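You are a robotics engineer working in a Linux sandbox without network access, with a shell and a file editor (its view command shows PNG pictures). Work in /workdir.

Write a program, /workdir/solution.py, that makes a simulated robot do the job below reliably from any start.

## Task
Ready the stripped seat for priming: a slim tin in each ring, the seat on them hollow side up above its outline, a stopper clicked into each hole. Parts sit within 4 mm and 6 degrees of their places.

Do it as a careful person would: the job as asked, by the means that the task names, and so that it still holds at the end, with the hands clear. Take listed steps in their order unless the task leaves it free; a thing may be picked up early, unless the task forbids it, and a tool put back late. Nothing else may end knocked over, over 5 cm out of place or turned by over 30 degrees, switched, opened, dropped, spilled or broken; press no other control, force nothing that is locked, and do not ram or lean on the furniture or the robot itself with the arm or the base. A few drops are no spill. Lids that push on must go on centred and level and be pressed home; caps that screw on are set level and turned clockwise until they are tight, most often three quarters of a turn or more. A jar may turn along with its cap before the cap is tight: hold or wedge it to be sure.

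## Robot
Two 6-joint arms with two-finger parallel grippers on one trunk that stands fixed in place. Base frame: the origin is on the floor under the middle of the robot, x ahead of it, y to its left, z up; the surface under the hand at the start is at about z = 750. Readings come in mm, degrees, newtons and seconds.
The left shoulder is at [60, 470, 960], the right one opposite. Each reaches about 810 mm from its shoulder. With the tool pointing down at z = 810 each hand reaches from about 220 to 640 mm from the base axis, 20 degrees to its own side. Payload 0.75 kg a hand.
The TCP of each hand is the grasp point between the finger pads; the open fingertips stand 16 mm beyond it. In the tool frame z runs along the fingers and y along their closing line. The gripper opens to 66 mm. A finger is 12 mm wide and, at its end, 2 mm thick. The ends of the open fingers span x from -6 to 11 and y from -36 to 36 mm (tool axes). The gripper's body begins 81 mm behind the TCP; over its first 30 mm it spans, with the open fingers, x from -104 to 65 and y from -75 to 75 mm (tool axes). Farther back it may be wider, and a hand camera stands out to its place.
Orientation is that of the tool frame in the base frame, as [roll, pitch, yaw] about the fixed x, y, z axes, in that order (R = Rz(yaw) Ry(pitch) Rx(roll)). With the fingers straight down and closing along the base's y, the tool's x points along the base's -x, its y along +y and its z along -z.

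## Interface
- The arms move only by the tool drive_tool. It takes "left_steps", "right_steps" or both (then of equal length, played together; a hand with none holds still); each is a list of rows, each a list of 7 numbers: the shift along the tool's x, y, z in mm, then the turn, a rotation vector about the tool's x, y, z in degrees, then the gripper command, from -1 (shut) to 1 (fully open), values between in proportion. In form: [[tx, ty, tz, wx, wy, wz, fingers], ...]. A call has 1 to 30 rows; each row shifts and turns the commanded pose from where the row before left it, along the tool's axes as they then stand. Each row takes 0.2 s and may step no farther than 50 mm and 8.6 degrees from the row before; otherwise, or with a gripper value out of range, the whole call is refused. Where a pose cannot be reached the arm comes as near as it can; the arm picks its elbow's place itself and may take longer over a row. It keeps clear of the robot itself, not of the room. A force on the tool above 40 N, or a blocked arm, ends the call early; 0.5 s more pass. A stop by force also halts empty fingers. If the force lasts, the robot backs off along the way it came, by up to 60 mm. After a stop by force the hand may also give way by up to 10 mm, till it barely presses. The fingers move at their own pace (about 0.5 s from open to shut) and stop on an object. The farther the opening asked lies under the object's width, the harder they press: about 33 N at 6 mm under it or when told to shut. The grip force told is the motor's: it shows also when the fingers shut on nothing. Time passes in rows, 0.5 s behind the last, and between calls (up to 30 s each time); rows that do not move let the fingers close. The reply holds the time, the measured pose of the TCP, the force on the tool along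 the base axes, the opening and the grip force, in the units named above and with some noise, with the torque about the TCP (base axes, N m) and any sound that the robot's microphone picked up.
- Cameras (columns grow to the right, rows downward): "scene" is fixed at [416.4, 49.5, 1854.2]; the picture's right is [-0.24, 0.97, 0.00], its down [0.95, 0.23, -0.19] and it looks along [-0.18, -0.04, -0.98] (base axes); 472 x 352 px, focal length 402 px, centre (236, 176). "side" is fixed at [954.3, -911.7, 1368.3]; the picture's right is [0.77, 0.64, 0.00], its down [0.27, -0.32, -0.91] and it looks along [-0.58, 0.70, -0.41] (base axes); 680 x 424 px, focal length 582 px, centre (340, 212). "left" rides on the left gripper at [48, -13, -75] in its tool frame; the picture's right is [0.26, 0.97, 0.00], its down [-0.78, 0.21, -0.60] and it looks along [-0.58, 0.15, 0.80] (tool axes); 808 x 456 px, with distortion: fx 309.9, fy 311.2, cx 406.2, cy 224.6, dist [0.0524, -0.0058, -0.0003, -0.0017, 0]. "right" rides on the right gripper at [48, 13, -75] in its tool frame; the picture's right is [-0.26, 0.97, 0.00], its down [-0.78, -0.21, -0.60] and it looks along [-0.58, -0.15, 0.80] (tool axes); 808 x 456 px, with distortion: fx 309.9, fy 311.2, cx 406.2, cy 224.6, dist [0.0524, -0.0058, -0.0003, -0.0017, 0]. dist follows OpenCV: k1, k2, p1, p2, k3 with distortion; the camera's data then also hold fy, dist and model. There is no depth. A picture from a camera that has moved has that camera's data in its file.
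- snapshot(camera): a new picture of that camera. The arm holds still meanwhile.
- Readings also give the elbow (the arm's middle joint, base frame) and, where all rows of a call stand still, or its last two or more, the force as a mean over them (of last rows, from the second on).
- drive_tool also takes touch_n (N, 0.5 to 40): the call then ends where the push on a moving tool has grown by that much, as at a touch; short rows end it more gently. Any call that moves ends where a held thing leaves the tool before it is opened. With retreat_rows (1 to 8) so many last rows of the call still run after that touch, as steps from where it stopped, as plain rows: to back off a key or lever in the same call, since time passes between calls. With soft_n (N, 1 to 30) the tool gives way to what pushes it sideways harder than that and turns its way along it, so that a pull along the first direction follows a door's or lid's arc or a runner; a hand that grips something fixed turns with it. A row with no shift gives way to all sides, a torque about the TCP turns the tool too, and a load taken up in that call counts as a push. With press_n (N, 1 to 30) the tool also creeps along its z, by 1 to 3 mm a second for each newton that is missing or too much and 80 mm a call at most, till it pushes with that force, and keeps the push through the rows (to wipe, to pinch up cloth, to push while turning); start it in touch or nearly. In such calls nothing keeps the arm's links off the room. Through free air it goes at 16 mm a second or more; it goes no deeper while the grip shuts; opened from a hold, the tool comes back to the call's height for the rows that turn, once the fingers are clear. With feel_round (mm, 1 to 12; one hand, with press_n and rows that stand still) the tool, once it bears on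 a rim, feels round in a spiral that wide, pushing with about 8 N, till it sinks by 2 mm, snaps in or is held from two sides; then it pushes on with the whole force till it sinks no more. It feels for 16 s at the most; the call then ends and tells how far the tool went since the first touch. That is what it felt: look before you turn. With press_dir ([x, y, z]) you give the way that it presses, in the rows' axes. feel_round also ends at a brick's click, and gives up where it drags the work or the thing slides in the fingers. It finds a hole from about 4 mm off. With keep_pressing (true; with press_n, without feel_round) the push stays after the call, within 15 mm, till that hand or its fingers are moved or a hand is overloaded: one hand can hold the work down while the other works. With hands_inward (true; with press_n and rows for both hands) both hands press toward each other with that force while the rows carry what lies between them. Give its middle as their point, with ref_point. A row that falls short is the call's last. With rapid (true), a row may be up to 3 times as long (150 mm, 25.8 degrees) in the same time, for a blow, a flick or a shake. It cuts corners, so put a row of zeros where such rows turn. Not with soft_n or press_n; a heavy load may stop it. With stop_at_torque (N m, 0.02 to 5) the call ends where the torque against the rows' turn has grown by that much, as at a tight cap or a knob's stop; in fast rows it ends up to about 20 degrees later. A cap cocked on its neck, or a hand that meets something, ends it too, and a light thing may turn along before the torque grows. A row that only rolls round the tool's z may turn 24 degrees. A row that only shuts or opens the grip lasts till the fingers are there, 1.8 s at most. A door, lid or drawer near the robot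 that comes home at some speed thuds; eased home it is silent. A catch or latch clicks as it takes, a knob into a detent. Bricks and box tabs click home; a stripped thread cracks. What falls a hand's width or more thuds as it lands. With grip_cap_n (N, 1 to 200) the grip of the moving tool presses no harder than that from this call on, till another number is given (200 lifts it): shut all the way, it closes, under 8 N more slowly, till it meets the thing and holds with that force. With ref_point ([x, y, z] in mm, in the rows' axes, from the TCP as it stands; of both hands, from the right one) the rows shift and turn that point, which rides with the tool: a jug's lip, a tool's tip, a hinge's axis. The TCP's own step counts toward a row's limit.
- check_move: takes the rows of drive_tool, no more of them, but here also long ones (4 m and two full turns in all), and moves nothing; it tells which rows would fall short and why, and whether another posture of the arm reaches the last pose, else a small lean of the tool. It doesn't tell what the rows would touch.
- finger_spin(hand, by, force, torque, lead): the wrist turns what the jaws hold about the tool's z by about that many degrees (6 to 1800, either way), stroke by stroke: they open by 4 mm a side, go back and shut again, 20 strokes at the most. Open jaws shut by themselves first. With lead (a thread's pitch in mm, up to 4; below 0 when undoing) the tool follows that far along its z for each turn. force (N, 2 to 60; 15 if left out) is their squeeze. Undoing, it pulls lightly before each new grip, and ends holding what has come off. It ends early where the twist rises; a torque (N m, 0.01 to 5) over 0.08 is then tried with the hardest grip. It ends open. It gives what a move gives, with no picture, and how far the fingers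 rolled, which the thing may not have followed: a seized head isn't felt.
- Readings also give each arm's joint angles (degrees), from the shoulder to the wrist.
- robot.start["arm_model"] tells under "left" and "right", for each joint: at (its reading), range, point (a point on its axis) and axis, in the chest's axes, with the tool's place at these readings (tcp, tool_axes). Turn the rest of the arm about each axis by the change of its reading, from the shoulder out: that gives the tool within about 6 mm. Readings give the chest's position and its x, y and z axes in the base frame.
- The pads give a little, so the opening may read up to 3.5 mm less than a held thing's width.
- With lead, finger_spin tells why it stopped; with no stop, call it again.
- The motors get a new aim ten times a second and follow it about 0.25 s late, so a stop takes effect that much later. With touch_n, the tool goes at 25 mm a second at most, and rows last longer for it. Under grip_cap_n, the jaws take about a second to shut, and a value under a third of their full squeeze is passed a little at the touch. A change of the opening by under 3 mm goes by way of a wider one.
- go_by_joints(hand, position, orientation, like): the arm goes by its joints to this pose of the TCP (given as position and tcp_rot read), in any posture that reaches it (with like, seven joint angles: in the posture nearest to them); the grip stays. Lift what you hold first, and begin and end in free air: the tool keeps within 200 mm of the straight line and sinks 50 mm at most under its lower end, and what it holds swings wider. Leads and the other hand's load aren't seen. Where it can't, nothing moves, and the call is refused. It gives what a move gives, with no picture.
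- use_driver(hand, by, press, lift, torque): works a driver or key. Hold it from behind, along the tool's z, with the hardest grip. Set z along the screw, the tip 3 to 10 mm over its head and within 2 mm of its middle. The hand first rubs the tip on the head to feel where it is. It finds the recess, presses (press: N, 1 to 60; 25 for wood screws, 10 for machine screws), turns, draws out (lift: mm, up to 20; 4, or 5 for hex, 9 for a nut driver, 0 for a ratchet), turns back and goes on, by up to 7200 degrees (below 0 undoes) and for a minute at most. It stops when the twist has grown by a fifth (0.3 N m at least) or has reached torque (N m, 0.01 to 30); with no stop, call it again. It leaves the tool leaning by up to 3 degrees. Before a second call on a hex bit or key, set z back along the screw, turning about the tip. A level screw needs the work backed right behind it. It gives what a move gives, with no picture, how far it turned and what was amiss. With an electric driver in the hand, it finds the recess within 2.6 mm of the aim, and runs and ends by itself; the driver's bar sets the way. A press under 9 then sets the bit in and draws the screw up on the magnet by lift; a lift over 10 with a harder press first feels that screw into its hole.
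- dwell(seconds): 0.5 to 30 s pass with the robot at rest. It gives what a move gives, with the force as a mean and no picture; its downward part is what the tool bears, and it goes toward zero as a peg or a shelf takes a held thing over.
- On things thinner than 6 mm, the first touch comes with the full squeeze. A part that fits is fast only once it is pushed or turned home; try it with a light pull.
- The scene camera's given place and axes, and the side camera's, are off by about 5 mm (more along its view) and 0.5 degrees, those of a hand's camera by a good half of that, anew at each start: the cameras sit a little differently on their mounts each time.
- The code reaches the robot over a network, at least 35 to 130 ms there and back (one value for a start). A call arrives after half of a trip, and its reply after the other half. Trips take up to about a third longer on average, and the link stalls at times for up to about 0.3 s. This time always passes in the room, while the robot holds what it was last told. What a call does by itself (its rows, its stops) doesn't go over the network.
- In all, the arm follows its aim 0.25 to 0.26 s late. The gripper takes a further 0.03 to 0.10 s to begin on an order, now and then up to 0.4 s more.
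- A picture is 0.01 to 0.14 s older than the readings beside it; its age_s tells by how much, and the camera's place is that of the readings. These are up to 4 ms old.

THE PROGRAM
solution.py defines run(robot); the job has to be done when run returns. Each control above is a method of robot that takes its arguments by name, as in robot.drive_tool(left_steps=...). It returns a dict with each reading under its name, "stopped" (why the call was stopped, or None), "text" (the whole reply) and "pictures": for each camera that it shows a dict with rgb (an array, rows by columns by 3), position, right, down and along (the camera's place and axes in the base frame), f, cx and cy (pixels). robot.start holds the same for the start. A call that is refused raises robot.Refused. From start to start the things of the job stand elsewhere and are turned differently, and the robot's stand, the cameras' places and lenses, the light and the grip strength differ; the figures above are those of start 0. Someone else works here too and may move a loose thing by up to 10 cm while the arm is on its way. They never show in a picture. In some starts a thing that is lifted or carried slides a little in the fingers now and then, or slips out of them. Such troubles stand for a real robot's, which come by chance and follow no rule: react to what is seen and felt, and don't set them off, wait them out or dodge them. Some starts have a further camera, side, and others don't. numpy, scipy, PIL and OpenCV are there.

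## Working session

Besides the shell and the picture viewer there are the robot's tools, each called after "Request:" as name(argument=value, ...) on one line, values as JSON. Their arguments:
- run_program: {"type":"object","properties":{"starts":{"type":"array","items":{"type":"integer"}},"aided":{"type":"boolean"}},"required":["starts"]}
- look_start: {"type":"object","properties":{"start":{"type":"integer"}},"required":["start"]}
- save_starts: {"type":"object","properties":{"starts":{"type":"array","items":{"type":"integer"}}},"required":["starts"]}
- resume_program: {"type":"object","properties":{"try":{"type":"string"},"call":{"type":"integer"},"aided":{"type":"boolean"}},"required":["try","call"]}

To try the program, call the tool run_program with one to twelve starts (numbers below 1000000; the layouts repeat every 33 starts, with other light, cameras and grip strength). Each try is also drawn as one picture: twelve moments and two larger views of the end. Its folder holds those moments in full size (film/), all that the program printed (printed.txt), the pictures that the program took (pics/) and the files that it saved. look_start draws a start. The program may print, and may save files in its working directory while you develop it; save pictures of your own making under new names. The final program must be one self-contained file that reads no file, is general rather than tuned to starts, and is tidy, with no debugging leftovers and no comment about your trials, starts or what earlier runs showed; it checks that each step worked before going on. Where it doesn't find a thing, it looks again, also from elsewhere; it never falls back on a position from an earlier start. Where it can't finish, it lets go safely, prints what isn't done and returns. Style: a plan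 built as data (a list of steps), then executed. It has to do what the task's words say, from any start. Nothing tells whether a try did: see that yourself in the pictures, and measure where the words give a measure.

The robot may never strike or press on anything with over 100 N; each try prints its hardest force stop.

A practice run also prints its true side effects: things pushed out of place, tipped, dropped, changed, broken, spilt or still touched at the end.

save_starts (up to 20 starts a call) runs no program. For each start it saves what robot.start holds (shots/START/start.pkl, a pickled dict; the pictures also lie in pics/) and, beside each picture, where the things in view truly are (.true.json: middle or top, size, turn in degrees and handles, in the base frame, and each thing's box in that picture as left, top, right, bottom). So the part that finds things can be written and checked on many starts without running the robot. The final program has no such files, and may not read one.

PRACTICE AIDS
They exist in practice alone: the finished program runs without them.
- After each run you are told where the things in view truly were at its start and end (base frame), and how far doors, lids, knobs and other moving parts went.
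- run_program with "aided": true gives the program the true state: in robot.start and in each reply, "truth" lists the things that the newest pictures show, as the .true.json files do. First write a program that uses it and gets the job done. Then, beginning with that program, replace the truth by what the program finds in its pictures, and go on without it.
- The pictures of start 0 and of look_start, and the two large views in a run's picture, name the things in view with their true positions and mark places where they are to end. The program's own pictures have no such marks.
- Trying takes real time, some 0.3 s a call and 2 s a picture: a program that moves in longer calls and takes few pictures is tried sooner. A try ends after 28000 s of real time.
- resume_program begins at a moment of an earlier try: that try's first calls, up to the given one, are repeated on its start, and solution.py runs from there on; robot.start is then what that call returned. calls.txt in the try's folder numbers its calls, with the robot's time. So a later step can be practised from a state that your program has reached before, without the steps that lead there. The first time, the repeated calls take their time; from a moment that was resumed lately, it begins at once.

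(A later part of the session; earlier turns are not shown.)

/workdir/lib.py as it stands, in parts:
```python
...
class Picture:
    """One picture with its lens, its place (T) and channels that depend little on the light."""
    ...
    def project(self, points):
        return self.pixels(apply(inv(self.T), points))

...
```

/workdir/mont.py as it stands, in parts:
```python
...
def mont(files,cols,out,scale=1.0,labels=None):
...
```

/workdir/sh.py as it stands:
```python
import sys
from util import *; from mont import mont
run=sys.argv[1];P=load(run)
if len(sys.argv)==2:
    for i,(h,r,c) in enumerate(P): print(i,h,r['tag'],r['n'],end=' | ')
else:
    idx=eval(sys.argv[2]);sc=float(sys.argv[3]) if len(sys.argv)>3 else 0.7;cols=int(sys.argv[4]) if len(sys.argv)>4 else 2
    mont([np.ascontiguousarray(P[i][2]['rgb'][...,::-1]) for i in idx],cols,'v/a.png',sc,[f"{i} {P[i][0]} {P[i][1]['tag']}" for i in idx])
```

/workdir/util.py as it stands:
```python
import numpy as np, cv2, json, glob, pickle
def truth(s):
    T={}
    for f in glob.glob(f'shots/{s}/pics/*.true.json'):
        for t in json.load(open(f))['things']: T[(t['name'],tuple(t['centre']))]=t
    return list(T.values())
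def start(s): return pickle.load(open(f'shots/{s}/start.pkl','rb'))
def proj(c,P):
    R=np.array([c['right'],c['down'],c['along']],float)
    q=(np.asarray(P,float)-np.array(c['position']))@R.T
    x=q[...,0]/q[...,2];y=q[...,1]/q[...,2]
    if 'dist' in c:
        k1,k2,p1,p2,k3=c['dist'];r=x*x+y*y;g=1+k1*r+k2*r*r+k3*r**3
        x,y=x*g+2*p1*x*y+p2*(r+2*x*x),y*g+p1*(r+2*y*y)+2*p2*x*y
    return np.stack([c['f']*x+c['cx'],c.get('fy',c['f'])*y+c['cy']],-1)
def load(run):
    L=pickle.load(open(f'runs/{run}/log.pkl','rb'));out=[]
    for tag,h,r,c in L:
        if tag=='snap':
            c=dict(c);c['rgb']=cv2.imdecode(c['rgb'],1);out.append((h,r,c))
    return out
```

```bash
cd /workdir; python - <<'E'
import pickle,glob
for f in sorted(glob.glob('runs/*/log.pkl')):
    try:L=pickle.load(open(f,'rb'))
    except Exception as e: print(f,e);continue
    for e in L:
        r=e[2]
        if isinstance(r,dict) and r.get('heard'): print(f,r.get('n'),r.get('tag'),repr(r['heard']))
L=pickle.load(open('runs/016_start3/log.pkl','rb'))
for e in L[4:8]: print(e[0],e[1],'\n',e[2]['text'])
print(L[0][2]['truth'])
E
ls runs/016_start3 runs/016_start3/pics; tail -5 runs/016_start3/calls.txt; cat p7.py
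```

```text
runs/016_start3/log.pkl 5  'snap'
drive_tool {'right_steps': [[-0.13285796018743667, 0.38904304810665735, 3.5749720955509474, -0.06596228174027674, -1.0304275036131123, -0.06637127050018786, -1.0], [0.9897851979108907, 2.3159655251470213, 2.6636031172574803, -0.1599379706752542, -0.6113818356038042, -0.2081585831457757, -1.0]]} 
 clock: 203.1
left_position: [316.3, 561.1, 1038.8]
left_tcp_rot: [177.4, 1.5, -177.4]
left_wrist_force: [1.5, -0.2, 0.7]
left_wrist_torque: [0.01, 0.05, 0.0]
left_width: 22.4
left_finger_force: 0.1
left_joint angles: [-18.0, -17.7, 0.0, 112.6, -2.2, 83.0, -15.2]
left_elbow: [28.7, 460.5, 1263.7]
right_position: [420.6, -121.7, 898.0]
right_tcp_rot: [-177.7, 0.0, -137.4]
right_wrist_force: [4.1, 3.6, 1.2]
right_wrist_torque: [-0.15, 0.07, 0.02]
right_width: 0.2
right_finger_force: 19.6
right_joint angles: [44.9, 33.0, 0.0, 72.8, -2.4, 74.4, 2.9]
right_elbow: [209.3, -314.8, 1179.2]
right joints allow a turn about the tool's z of: [170.0, -170.0]
chest position: [-0.1, -0.1, 959.8]
chest axes: [[1.0, 0.0, 0.0], [0.0, 1.0, 0.0], [0.0, 0.0, 1.0]]
drive_tool {'right_steps': [[1.774748168269241, 1.5155250956763666, -0.7826517892013953, -0.008997879271573452, -0.041080371217331685, -0.1953733565080274, -1.0]]} 
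 clock: 203.9
left_position: [316.3, 561.1, 1038.9]
left_tcp_rot: [177.4, 1.5, -177.4]
left_wrist_force: [1.2, 0.8, 0.9]
left_wrist_torque: [-0.03, 0.04, 0.01]
left_width: 22.4
left_finger_force: 0.1
left_joint angles: [-18.0, -17.7, 0.0, 112.6, -2.2, 83.0, -15.2]
left_elbow: [28.7, 460.5, 1263.7]
right_position: [419.2, -121.9, 896.1]
right_tcp_rot: [-177.7, -0.3, -137.3]
right_wrist_force: [7.8, 6.4, 5.1]
right_wrist_torque: [-0.12, 0.1, -0.01]
right_width: 0.2
right_finger_force: 19.4
right_joint angles: [45.0, 33.0, 0.0, 73.2, -2.4, 74.2, 2.9]
right_elbow: [209.3, -314.8, 1179.2]
right joints allow a turn about the tool's z of: [170.0, -170.0]
chest position: [-0.1, -0.1, 959.8]
chest axes: [[1.0, 0.0, 0.0001], [0.0, 1.0, 0.0], [-0.0001, 0.0, 1.0]]
heard: snap
drive_tool {'right_steps': [[1.5011153970186797, 1.1173513148276015, 0.21063563248344508, -0.0012026647631440176, 0.0864438598410427, -0.1465988787199665, -1.0]]} 
 clock: 204.7
left_position: [316.3, 561.1, 1038.9]
left_tcp_rot: [177.4, 1.5, -177.4]
left_wrist_force: [1.7, -0.2, 0.8]
left_wrist_torque: [-0.01, 0.03, 0.02]
left_width: 22.4
left_finger_force: 0.1
left_joint angles: [-18.0, -17.7, 0.0, 112.6, -2.2, 83.0, -15.2]
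left_elbow: [28.7, 460.5, 1263.7]
right_position: [418.1, -122.3, 896.0]
right_tcp_rot: [-177.7, 0.0, -137.2]
right_wrist_force: [9.0, 8.8, 4.6]
right_wrist_torque: [-0.11, 0.07, 0.0]
right_width: 0.2
right_finger_force: 19.4
right_joint angles: [45.1, 32.6, 0.0, 73.8, -2.4, 73.8, 2.9]
right_elbow: [211.2, -322.2, 1177.9]
right joints allow a turn about the tool's z of: [170.0, -170.0]
chest position: [-0.1, -0.1, 959.8]
chest axes: [[1.0, 0.0, 0.0], [0.0, 1.0, 0.0], [0.0, 0.0, 1.0]]
drive_tool {'right_steps': [[2.5917895973202008, 0.6500413644704395, -1.9452807190364183, 0.04798888729620167, 0.7787517781091521, 0.5344943775183778, -1.0]]} 
 clock: 205.7
left_position: [316.3, 561.1, 1038.9]
left_tcp_rot: [177.4, 1.5, -177.4]
left_wrist_force: [2.3, -0.3, 0.8]
left_wrist_torque: [-0.03, 0.03, 0.04]
left_width: 22.4
left_finger_force: 0.0
left_joint angles: [-18.0, -17.7, 0.0, 112.6, -2.2, 83.0, -15.2]
left_elbow: [28.7, 460.5, 1263.7]
right_position: [414.9, -122.7, 896.1]
right_tcp_rot: [-177.7, -0.4, -137.2]
right_wrist_force: [5.4, 4.8, -1.7]
right_wrist_torque: [0.12, -0.13, 0.05]
right_width: 0.2
right_finger_force: 19.8
right_joint angles: [45.3, 32.3, 0.0, 74.3, -2.4, 73.9, 3.1]
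right_elbow: [211.1, -319.7, 1183.4]
right joints allow a turn about the tool's z of: [170.0, -170.0]
chest position: [-0.1, 0.0, 959.8]
chest axes: [[1.0, 0.0, 0.0], [0.0, 1.0, -0.0001], [0.0, 0.0001, 1.0]]
[{'name': 'stripped seat', 'centre': [422.0, 327.0, 767.0], 'size': [308.0, 189.0, 16.0], 'yaw': -90.0, 'tilt': 0, 'foot_top_z': [759.0, 775.0]}, {'name': 'slim tin', 'centre': [468.0, -134.0, 805.0], 'size': [56.0, 56.0, 92.0], 'yaw': -117.0, 'tilt': 0, 'foot_top_z': [759.0, 851.0]}, {'name': 'slim tin', 'centre': [416.0, -329.0, 805.0], 'size': [56.0, 56.0, 92.0], 'yaw': -136.0, 'tilt': 0, 'foot_top_z': [759.0, 851.0]}, {'name': 'masking stopper', 'centre': [347.0, -382.0, 763.0], 'size': [14.0, 14.0, 26.0], 'yaw': 57.0, 'tilt': 0, 'foot_top_z': [750.0, 776.0]}, {'name': 'masking stopper', 'centre': [304.0, -64.0, 763.0], 'size': [14.0, 14.0, 26.0], 'yaw': -131.0, 'tilt': 0, 'foot_top_z': [750.0, 776.0]}, {'name': 'masking stopper', 'centre': [483.0, -197.0, 772.0], 'size': [14.0, 14.0, 26.0], 'yaw': 118.0, 'tilt': 0, 'foot_top_z': [759.0, 785.0]}, {'name': 'spraying board', 'centre': [422.0, 70.0, 759.0], 'size': [840.0, 220.0, 19.0], 'yaw': -90.0, 'tilt': 0, 'foot_top_z': [750.0, 769.0]}, {'name': 'wire brush', 'centre': [572.0, -95.0, 770.0], 'size': [266.0, 30.0, 40.0], 'yaw': -90.0, 'tilt': 0, 'foot_top_z': [750.0, 790.0], 'handles': [[572.0, -19.0, 783.0]]}, {'name': 'sanding block', 'centre': [595.0, 100.0, 765.0], 'size': [110.0, 62.0, 30.0], 'yaw': -86.0, 'tilt': 0, 'foot_top_z': [750.0, 780.0]}, {'name': 'cordless drill gear slider', 'centre': [730.0, 42.0, 988.0], 'handles': [[730.0, 42.0, 991.0]], 'moves': 'slides', 'axis': [0.0, -1.0, 0.0], 'now': 0.0, 'shut_open': [0.0, 14.0]}, {'name': 'cordless drill wire brush', 'centre': [730.0, -113.0, 952.0], 'moves':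 'turns', 'axis': [0.0, -1.0, 0.0], 'pivot': [730.0, -47.0, 952.0], 'now': 0.0, 'shut_open': [0.0, 360.0]}, {'name': 'cotton rag', 'centre': [626.0, 267.0, 756.0], 'corners': [[721.0, 207.0, 753.0], [689.0, 327.0, 766.0], [535.0, 333.0, 753.0], [568.0, 169.0, 753.0]], 'top_z': 776.0, 'own_corners': [[670.0, 307.0, 753.0], [721.0, 207.0, 753.0], [568.0, 169.0, 753.0], [535.0, 333.0, 753.0]], 'lies_open': 0.94}]
runs/016_start3:
calls.txt
film
film.png
log.pkl
pics
printed.txt
solution.py

runs/016_start3/pics:
171_right.json
171_right.png
172_right.json
172_right.png
183_right.json
183_right.png
185_right.json
185_right.png
188_right.json
188_right.png
191_right.json
191_right.png
193_right.json
193_right.png
196_right.json
196_right.png
199_right.json
199_right.png
202_right.json
202_right.png
169 223.0 s drive_tool
170 223.0 s snapshot
171 224.3 s drive_tool
172 225.3 s drive_tool
173 225.4 s snapshot
def main(robot):
    rb,body,L,R,b=resume(robot)
    stoppers=[Thing('stopper',pose(np.array(t['centre'])-b-13*Z)) for t in rb.things('masking stopper')]
    body.snap('scene');seat=Thing('seat',seat_true(rb,b));a=R
    room=Room(pose(-b),[Thing('tin',pose(r)) for r in RINGS]+stoppers+[seat])
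    s=min(stoppers,key=lambda s:s.foot[1]);hole=apply(seat.T,HOLES[0]);lean=10;y0=best_yaw(a,s.foot,lean)
    hold=get_stopper(a,rb,b,room,s,lean,y0)
    P=pose(hole,about(Z,a.heading(hole)-y0))@inv(hold);rb.tag='insert';tip=hold[:3,3]
    travel(a,shifted(P,40*Z),room);a.locate(a.snap(),[t.hull() for t in room.things]);a.line(shifted(P,8*Z),stride=6);print(a.settle(shifted(P,5*Z),0.8,tip))
    def st(*w,snap=True):
        if snap:a.snap()
        t=near(rb,'masking stopper',hole,b);tell(a,*w,'tip',apply(a.tool,tip)-hole,'true',np.array(t['centre'])-b-13*Z-hole,t['tilt'],'seat tilt',rb.things('stripped seat')[0]['tilt'])
    st('above');a.line(shifted(P,-1*Z),stride=2,free=False);st('down')
    body.drive({a:[]},5,press_n=20,feel_round=4,press_dir=[float(v) for v in a.tool[:3,:3].T@-Z]);print(body.readings['text']);st('felt');seat_tell(rb,b,'seat')
    a.aim=a.read;a.open_to(30);a.line(shifted(a.tool,35*Z));st('let go');seat_tell(rb,b,'seat')
```

```bash
cd /workdir; python sh.py 015_start3; echo; python sh.py 016_start3; echo; python sh.py 014_start3
```

```text
0 scene  1 | 1 right stopper 4 | 2 right stopper 12 | 3 right stopper 22 | 4 right insert 24 | 5 right insert 32 | 6 right insert 34 | 7 right insert 36 | 8 right insert 39 | 
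0 right  1 | 1 right  11 | 2 right  13 | 3 right  16 | 4 right  19 | 5 right  21 | 6 right  23 | 7 right  26 | 8 right  29 | 
0 right  3 | 1 right  5 | 2 right  7 | 3 left tin 40 | 4 left tin 42 | 5 left tin 44 | 6 scene tin 46 | 7 left drag 49 | 8 left drag 64 | 9 left pinch 68 | 10 right pinch 71 | 11 left carry 92 | 12 left carry 96 | 13 right carry 97 | 14 left placed 101 | 15 right placed 103 | 16 right stopper 108 | 17 right stopper 116 | 18 right stopper 122 | 19 right stopper 125 | 20 right insert 127 | 21 right insert 135 | 22 right insert 136 | 23 right insert 138 | 24 right insert 140 | 25 right insert 142 | 26 right insert 144 | 27 right insert 148 | 28 right stopper 151 | 29 right stopper 159 | 30 right stopper 167 | 31 right stopper 170 | 32 right insert 172 | 33 right insert 180 | 34 right insert 181 | 35 right insert 183 | 36 right insert 185 | 37 right insert 189 | 
```

```bash
cd /workdir; python sh.py 015_start3 "[2,3,4,5,6,8]" 1 2
```

```text
(no output)
```

View /workdir/v/a.png

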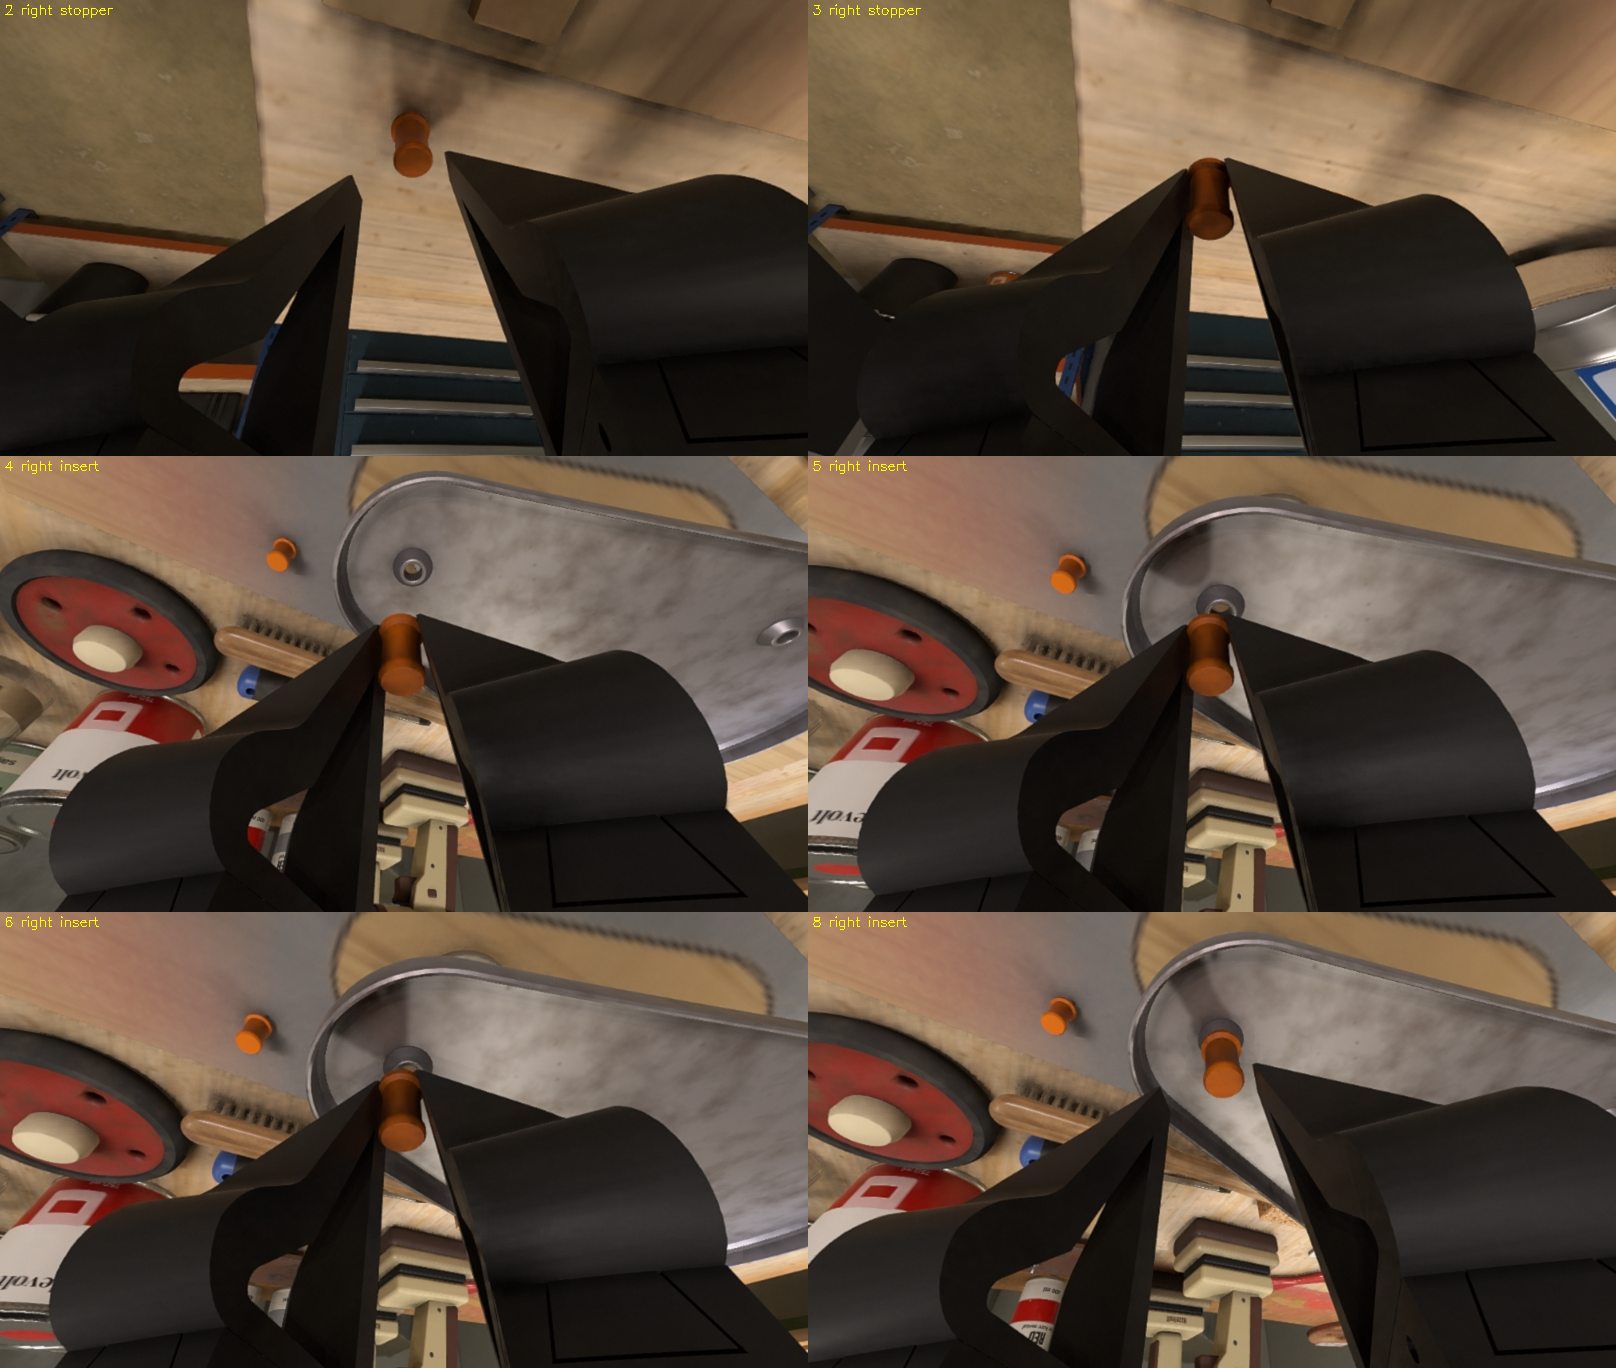

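```bash
cd /workdir; cat mont.py; cat > t6.py <<'E'
from rp import *
from util import *
ims=[]
for s in (0,2,5,9,11,15,22,25):
    st=start(s);p=Picture(st['pictures']['scene']);b=np.array([t for t in truth(s) if t['name']=='spraying board'][0]['centre'])
    xs,ys=np.meshgrid(np.arange(-200,260,1.6),np.arange(-620,560,1.6),indexing='ij')
    uv=p.project(np.dstack([xs,ys,0*xs])+b).astype(np.float32)
    ims.append(cv2.remap(np.ascontiguousarray(p.rgb[...,::-1]),uv,None,cv2.INTER_CUBIC))
mont(ims,2,'v/a.png',1,[str(s) for s in (0,2,5,9,11,15,22,25)])
E
python t6.py
```

```text
import cv2,sys,numpy as np
def mont(files,cols,out,scale=1.0,labels=None):
    ims=[]
    for i,f in enumerate(files):
        im=cv2.imread(f) if isinstance(f,str) else f.copy()
        if scale!=1: im=cv2.resize(im,None,fx=scale,fy=scale,interpolation=cv2.INTER_CUBIC if scale>1 else cv2.INTER_AREA)
        l=labels[i] if labels else (f[-28:] if isinstance(f,str) else str(i))
        cv2.putText(im,str(l),(4,14),0,0.45,(0,255,255),1)
        ims.append(im)
    h=max(i.shape[0] for i in ims);w=max(i.shape[1] for i in ims)
    rows=(len(ims)+cols-1)//cols
    M=np.zeros((rows*h,cols*w,3),np.uint8)
    for i,im in enumerate(ims):
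        M[i//cols*h:i//cols*h+im.shape[0],i%cols*w:i%cols*w+im.shape[1]]=im
    cv2.imwrite(out,M)
if __name__=='__main__':
    mont(sys.argv[4:],int(sys.argv[2]),sys.argv[1],float(sys.argv[3]))
```

View /workdir/v/a.png

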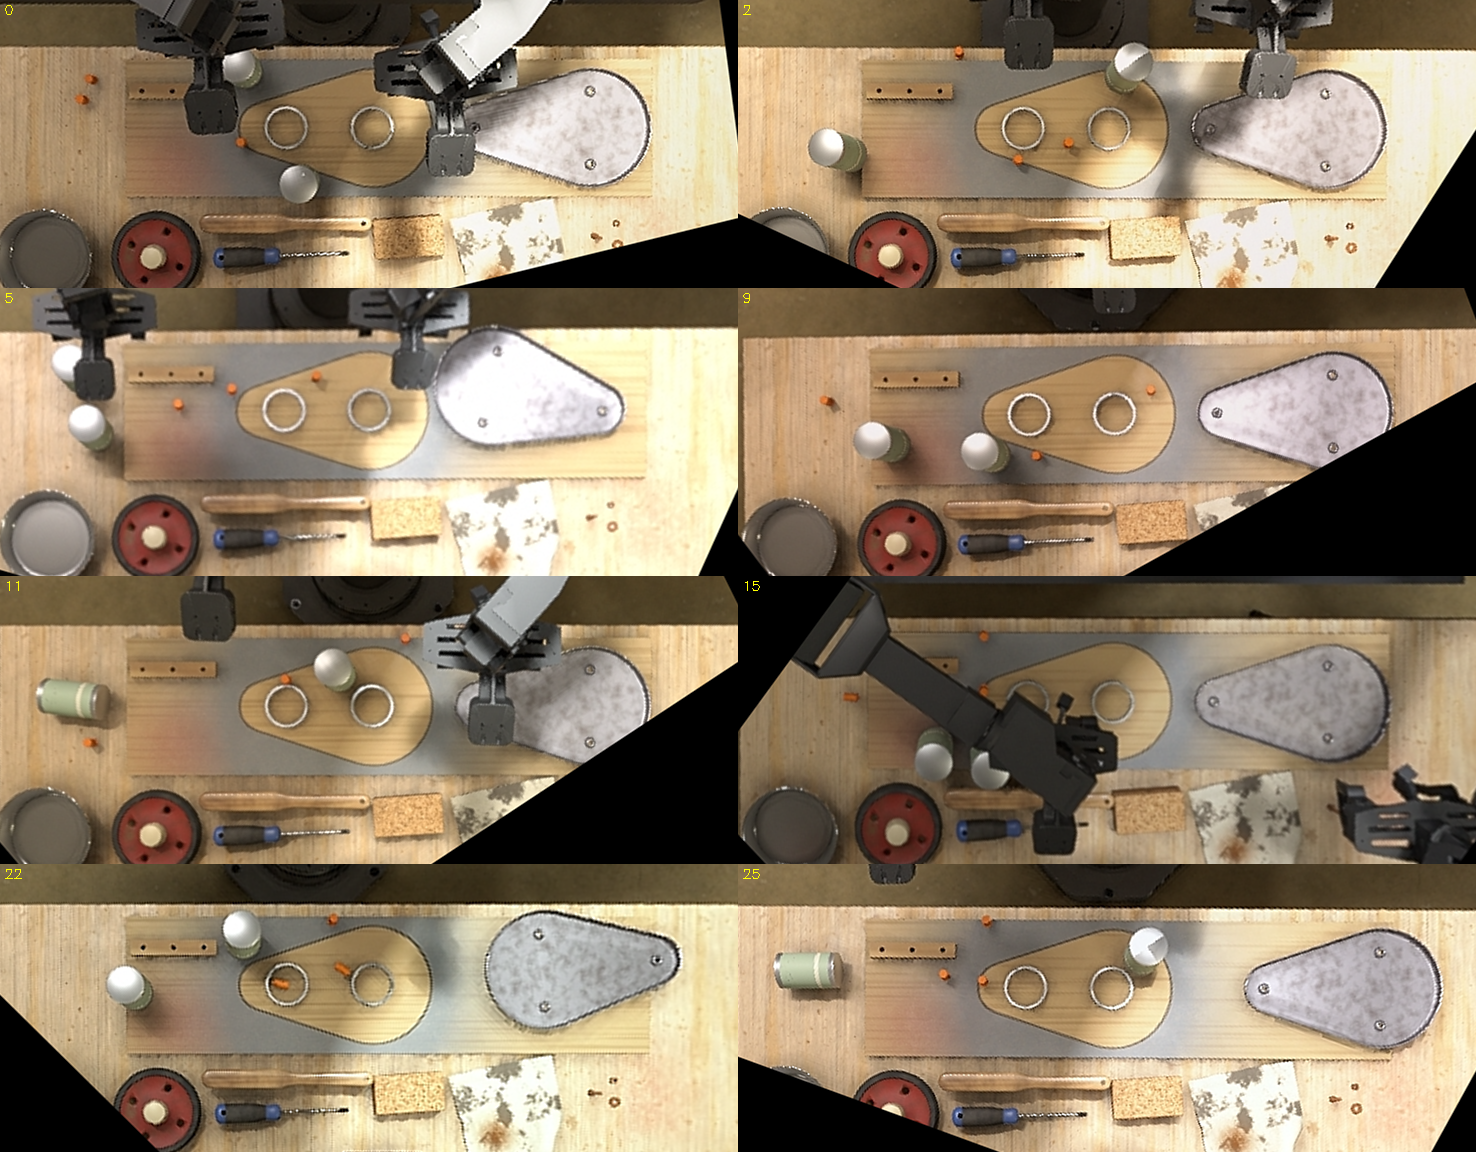

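```bash
cd /workdir; cat > t6.py <<'E'
from rp import *
from util import *
for s in range(33):
    st=start(s);b=np.array([t for t in truth(s) if t['name']=='spraying board'][0]['centre'])
    print(s,b.astype(int),np.array(st['left_position']).astype(int),np.array(st['left_tcp_rot']).astype(int),np.array(st['right_position']).astype(int),np.array(st['right_tcp_rot']).astype(int),int(st['left_width']),np.array(st['chest position']).round(),list(st['pictures'])[3:])
E
python t6.py
```

```text
0 [372 120 759] [ 319  154 1031] [179   0 179] [ 277  -85 1059] [-179    0  180] 66 [  0.   0. 960.] ['side']
1 [472  70 759] [ 371  243 1022] [179   0 180] [ 340  -95 1035] [-179    0 -180] 66 [ -0.   0. 960.] ['side']
2 [422  20 759] [337 108 998] [179   0 179] [ 317 -157 1060] [-179    0 -179] 66 [ -0.  -0. 960.] ['side']
3 [422  70 759] [ 318  154 1064] [179   0 179] [ 311 -168 1088] [-179    0 -180] 66 [ -0.  -0. 960.] ['side']
4 [522 -30 759] [ 343   88 1021] [179   0 179] [ 361 -209 1059] [-179    0 -179] 65 [ -0.  -0. 960.] ['side']
5 [422  20 759] [353  12 957] [179   0 179] [ 359 -390  996] [-179    0 -179] 65 [  0.   0. 960.] ['side']
6 [472 -30 759] [ 328  134 1052] [179   0 179] [ 318 -154 1023] [-179    0  180] 66 [ -0.   0. 960.] ['side']
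7 [472 120 759] [ 368  198 1039] [ 179    0 -180] [ 362 -669  981] [ 178   -1 -180] 65 [ -0.   0. 960.] ['side']
8 [572  70 759] [ 336  109 1001] [179   0 179] [ 319 -151 1038] [-179    0 -180] 66 [  0.   0. 960.] ['side']
9 [522 120 759] [333 117 994] [179   0 179] [ 310 -730  973] [178  -1 180] 65 [  0.   0. 960.] ['side']
10 [422  20 759] [338 102 981] [ 179    0 -180] [ 329 -129  987] [-179    0 -179] 66 [  0.   0. 960.] ['side']
11 [422  70 759] [ 372  190 1015] [179   0 179] [ 273  -95 1081] [-179    0 -180] 66 [  0.   0. 960.] ['side']
12 [372  20 759] [ 321  149 1048] [179   0 179] [ 356 -218  990] [-179    0 -180] 65 [  0.   0. 960.] ['side']
13 [522  70 759] [348  63 999] [179   0 179] [ 394 -229 1026] [-179    0 -180] 65 [ -0.   0. 960.] ['side']
14 [472  70 759] [ 366  254 1012] [179   0 179] [ 337 -105 1002] [-179    0 -180] 66 [  0.  -0. 960.] ['side']
15 [372 120 759] [ 409  338 1035] [179   0 180] [351 -42 959] [-179    0 -180] 65 [  0.  -0. 960.] ['side']
16 [422  70 759] [ 373  189 1026] [179   0 179] [ 330 -127 1054] [-179    0 -180] 65 [ -0.  -0. 960.] ['side']
17 [422  20 759] [352  32 958] [179   0 179] [ 483 -344  988] [-179    0 -179] 65 [ -0.  -0. 960.] ['side']
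18 [422  70 759] [ 342   90 1035] [179   0 179] [ 385 -263  995] [-179    0 -179] 66 [ -0.  -0. 960.] ['side']
19 [422  20 759] [ 359  213 1011] [179   0 179] [341 -91 986] [-179    0  180] 66 [ -0.   0. 960.] ['side']
20 [522 -30 759] [ 281   69 1063] [179   0 179] [ 309 -172 1087] [-179    0  180] 66 [ -0.  -0. 960.] ['side']
21 [522  20 759] [ 264  118 1079] [179   0 179] [ 260 -128 1085] [-179    0  180] 66 [ -0.  -0. 960.] ['side']
22 [522  70 759] [ 323  145 1053] [179   0 179] [ 335 -113 1014] [-179    0 -179] 66 [ -0.   0. 960.] ['side']
23 [472  70 759] [ 324  143 1049] [179   0 179] [ 367 -199  992] [-179    0  180] 66 [ -0.   0. 960.] ['side']
24 [572  70 759] [ 333  121 1044] [179   0 180] [ 295 -744  987] [178  -1 179] 65 [ -0.  -0. 960.] ['side']
25 [572 -30 759] [349  56 959] [179   0 179] [ 390 -333  987] [-179    0 -179] 65 [ -0.  -0. 960.] ['side']
26 [522  70 759] [ 331  125 1007] [ 179    0 -179] [ 354 -222 1058] [-179    0  179] 65 [ -0.   0. 960.] ['side']
27 [422  20 759] [ 340   97 1023] [179   0 179] [ 381 -258  985] [-179    0 -179] 66 [ -0.   0. 960.] ['side']
28 [472 120 759] [ 357  217 1050] [ 179    0 -180] [ 284  -57 1071] [-179    0 -179] 65 [  0.  -0. 960.] ['side']
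29 [372  20 759] [ 269  107 1072] [ 179    0 -180] [ 338 -103 1008] [-179    0  180] 66 [  0.  -0. 960.] ['side']
30 [372  70 759] [ 323  266 1074] [ 179    0 -180] [ 289  -19 1036] [-179    0 -179] 65 [ -0.   0. 960.] ['side']
31 [472 120 759] [ 361  210 1012] [179   0 179] [ 327 -134 1021] [-179    0 -180] 66 [  0.  -0. 960.] ['side']
32 [472 120 759] [ 276   88 1053] [179   0 179] [ 272  -99 1066] [-179    0 -179] 66 [ -0.   0. 960.] ['side']
```

```bash
cd /workdir; cat > t6.py <<'E'
from rp import *
from util import *
import json
S=[];Tn=[]
for s in range(33):
    st=start(s)
    for cam in('scene','left','right'):
        f=glob.glob(f'shots/{s}/pics/*{cam}.true.json')[0];J=json.load(open(f));im=st['pictures'][cam]['rgb']
        for t in J['things']:
            bx=t.get('box') or t.get('box_in_picture')
            if t['name'] in('masking stopper','slim tin') and bx:
                c=((bx[0]+bx[2])/2,(bx[1]+bx[3])/2);r=max(bx[2]-bx[0],bx[3]-bx[1])*0.8+3
                cr=cv2.resize(cv2.getRectSubPix(np.ascontiguousarray(im[...,::-1]),(int(2*r),int(2*r)),c),(64,64) if t['name'][0]=='m' else (96,96),interpolation=cv2.INTER_CUBIC)
                (S if t['name'][0]=='m' else Tn).append((cam,s,cr))
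print(J['things'][0].keys(),len(S),len(Tn))
a=[x for x in S if x[0]!='scene'];mont([x[2] for x in a],22,'v/s.png',1,[x[1] for x in a])
a=[x for x in Tn if x[0]!='scene'];mont([x[2] for x in a],15,'v/t.png',1,[x[1] for x in a])
A,B=cv2.imread('v/s.png'),cv2.imread('v/t.png');w=max(A.shape[1],B.shape[1])
cv2.imwrite('v/a.png',np.vstack([np.pad(i,((0,0),(0,w-i.shape[1]),(0,0))) for i in(A,B)]))
E
python t6.py
```

```text
dict_keys(['name', 'centre', 'size', 'yaw', 'tilt', 'foot_top_z', 'box']) 181 155
```

View /workdir/v/a.png

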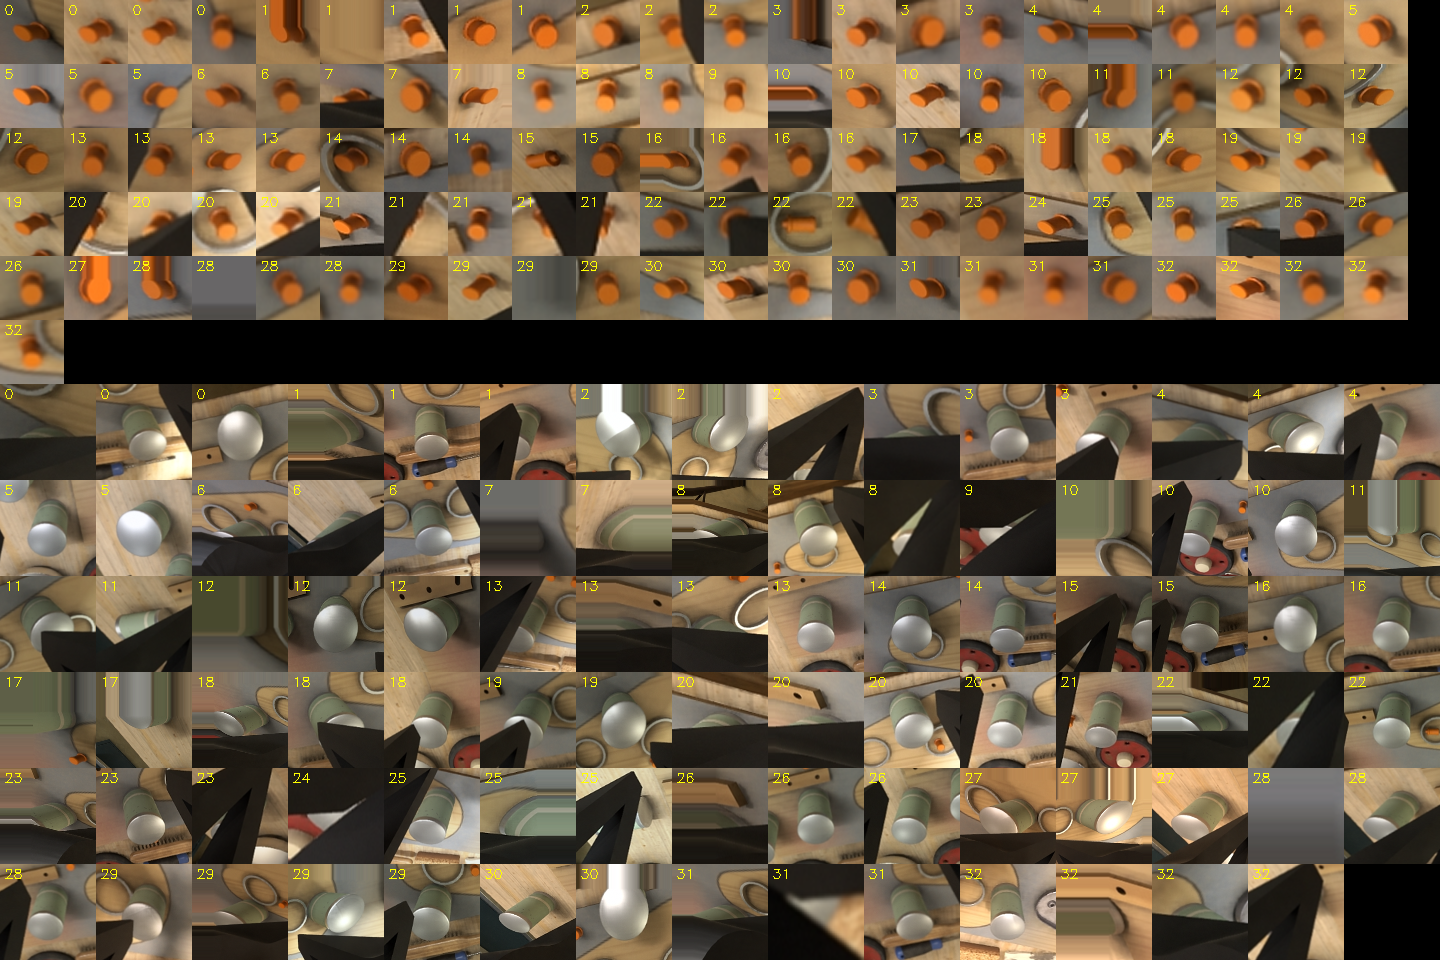

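```bash
cd /workdir; cat ba_seat2.py | head -40; python sh.py 008_start11; echo; python sh.py 008_start22; echo; python sh.py 010_start0
```

```text
from rp import *
import lib
V=pickle.load(open('v/seatviews.pkl','rb'))
def model(P,eye):
    ry,rr,nr,g1,z1,z2,rb,rt,rh,h0,hx,hy,H=P
    lib.SADDLE=((ry,rr),(-154+nr,nr));lib.SADDLE=((154-rr,rr),(-154+nr,nr))
    p,t,o=saddle(0,H,120);E=Edges(p,t,o,'any');vis=[np.ones(120,bool)]
    p,t,o=saddle(-g1,z1,120);E+=Edges(p,t,-o,'brighter');d=eye-p;vis.append((d*o).sum(1)*(H-z1)/d[:,2]<g1-2)
    for c in([0,h0,0],[-hx,hy,0],[hx,hy,0]):
        e=circle(np.array(c)+z1*Z,rb,20,'brighter');d=unit(eye-e.points);E+=e;over=saddle_distance(e.points+d*((H-z1)/d[:,2])[:,None])<-3
        vis.append(over&((d*e.across).sum(1)*(z2-z1)+d[:,2]*(rb-rt)>0.5))
        E+=circle(np.array(c)+z2*Z,rt,16,'brighter',outward=-1);vis.append(np.full(16,over.all()))
        E+=circle(np.array(c)+z2*Z,rh,12,'brighter');vis.append(np.full(12,over.all()))
    p,t,o=saddle(0,0,120);E+=Edges(p,t,o,'any');d=unit(eye-p);vis.append((d*o).sum(1)>0.3)
    return E,np.concatenate(vis)
P=[60,94.3,40.3,4.3,3.2,7.2,8.75,5.7,3.7,-121.2,58.2,61.7,16]
W=[]
for p,T in V:
    def m(eye):e,v=model(P,eye);return e[v]
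    f=Fit([(p,m,lambda x:inv(p.T)@nudged(T,x),None)],spread(2.5,[.7,.7,1]))
    if f.found[0]>50 and f.share[0]>.6:W.append([p,nudged(T,f.x)])
P,Ts=ba(model,P,np.array([1,3,3,2,2,3,1,1,1,5,5,5,.05]),W,spread(1,.3),(5,3.5,2.5,2,2))
ims=[]
for (p,_),T in list(zip(W,Ts))[1:12:3]:
    e,v=model(P,apply(inv(T),p.T[:3,3]));ims.append(draw(p,[(apply(T,e.points[v]),(0,0,255))],2)[:560,200:1500])
print(len(W));mont(ims,2,'v/a.png',0.7)
0 right  3 | 1 right  5 | 2 right  7 | 3 right j0 4 9 | 4 right j0 1.3 19 | 5 right j0 -4 21 | 6 right j0 -1.3 31 | 7 right j1 4 34 | 8 right j1 1.3 44 | 9 right j1 -4 46 | 10 right j1 -1.3 56 | 11 right j2 4 59 | 12 right j2 1.3 69 | 13 right j2 -4 71 | 14 right j2 -1.3 81 | 15 right j3 4 84 | 16 right j3 1.3 94 | 17 right j3 -4 96 | 18 right j3 -1.3 106 | 19 right j4 4 109 | 20 right j4 1.3 119 | 21 right j4 -4 121 | 22 right j4 -1.3 131 | 23 right j5 4 134 | 24 right j5 1.3 144 | 25 right j5 -4 146 | 26 right j5 -1.3 156 | 27 right close 178 | 28 right close 180 | 29 right close 182 | 30 left close 186 | 31 left close 188 | 32 left close 190 | 33 left seat 192 | 34 left seat 194 | 35 left seat 196 | 36 left seat 198 | 37 left seat 200 | 38 left seat 202 | 
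0 right  3 | 1 right  5 | 2 right  7 | 3 right j0 4 9 | 4 right j0 1.3 19 | 5 right j0 -4 21 | 6 right j0 -1.3 31 | 7 right j1 4 34 | 8 right j1 1.3 44 | 9 right j1 -4 46 | 10 right j1 -1.3 56 | 11 right j2 4 59 | 12 right j2 1.3 69 | 13 right j2 -4 71 | 14 right j2 -1.3 81 | 15 right j3 4 84 | 16 right j3 1.3 94 | 17 right j3 -4 96 | 18 right j3 -1.3 106 | 19 right j4 4 109 | 20 right j4 1.3 119 | 21 right j4 -4 121 | 22 right j4 -1.3 131 | 23 right j5 4 134 | 24 right j5 1.3 144 | 25 right j5 -4 146 | 26 right j5 -1.3 156 | 27 right close 178 | 28 right close 180 | 29 right close 182 | 30 left close 186 | 31 left close 188 | 32 left close 190 | 33 left seat 192 | 34 left seat 194 | 35 left seat 196 | 36 left seat 198 | 37 left seat 200 | 38 left seat 202 | 
0 right  3 | 1 right  5 | 2 right  7 | 3 right tin pre 9 | 4 right tin pre 13 | 5 right tin held 23 | 6 right tin held 31 | 7 right tin held 33 | 8 right tin set 36 | 9 right tin pre 38 | 10 right tin pre 42 | 11 right tin held 49 | 12 right tin held 56 | 13 right tin held 58 | 14 right tin set 61 | 15 left tin set 64 | 16 left tin set 66 | 17 left tin set 68 | 18 left seat pre 70 | 19 left seat pre 76 | 20 left seat pre 81 | 21 left seat pre 83 | 22 left seat held 85 | 23 left seat held 87 | 24 left seat held 89 | 25 scene seat held 90 | 26 side seat held 91 | 
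```

```bash
cd /workdir; cat > t6.py <<'E'
from util import *; from mont import mont
A=load('008_start11');B=load('008_start22');C=load('010_start0')
sel=[A[27],A[28],B[28],B[29],C[3],C[4],C[5],C[7],C[8]]
mont([np.ascontiguousarray(x[2]['rgb'][...,::-1]) for x in sel],3,'v/a.png',0.66)
E
python t6.py
```

```text
(no output)
```

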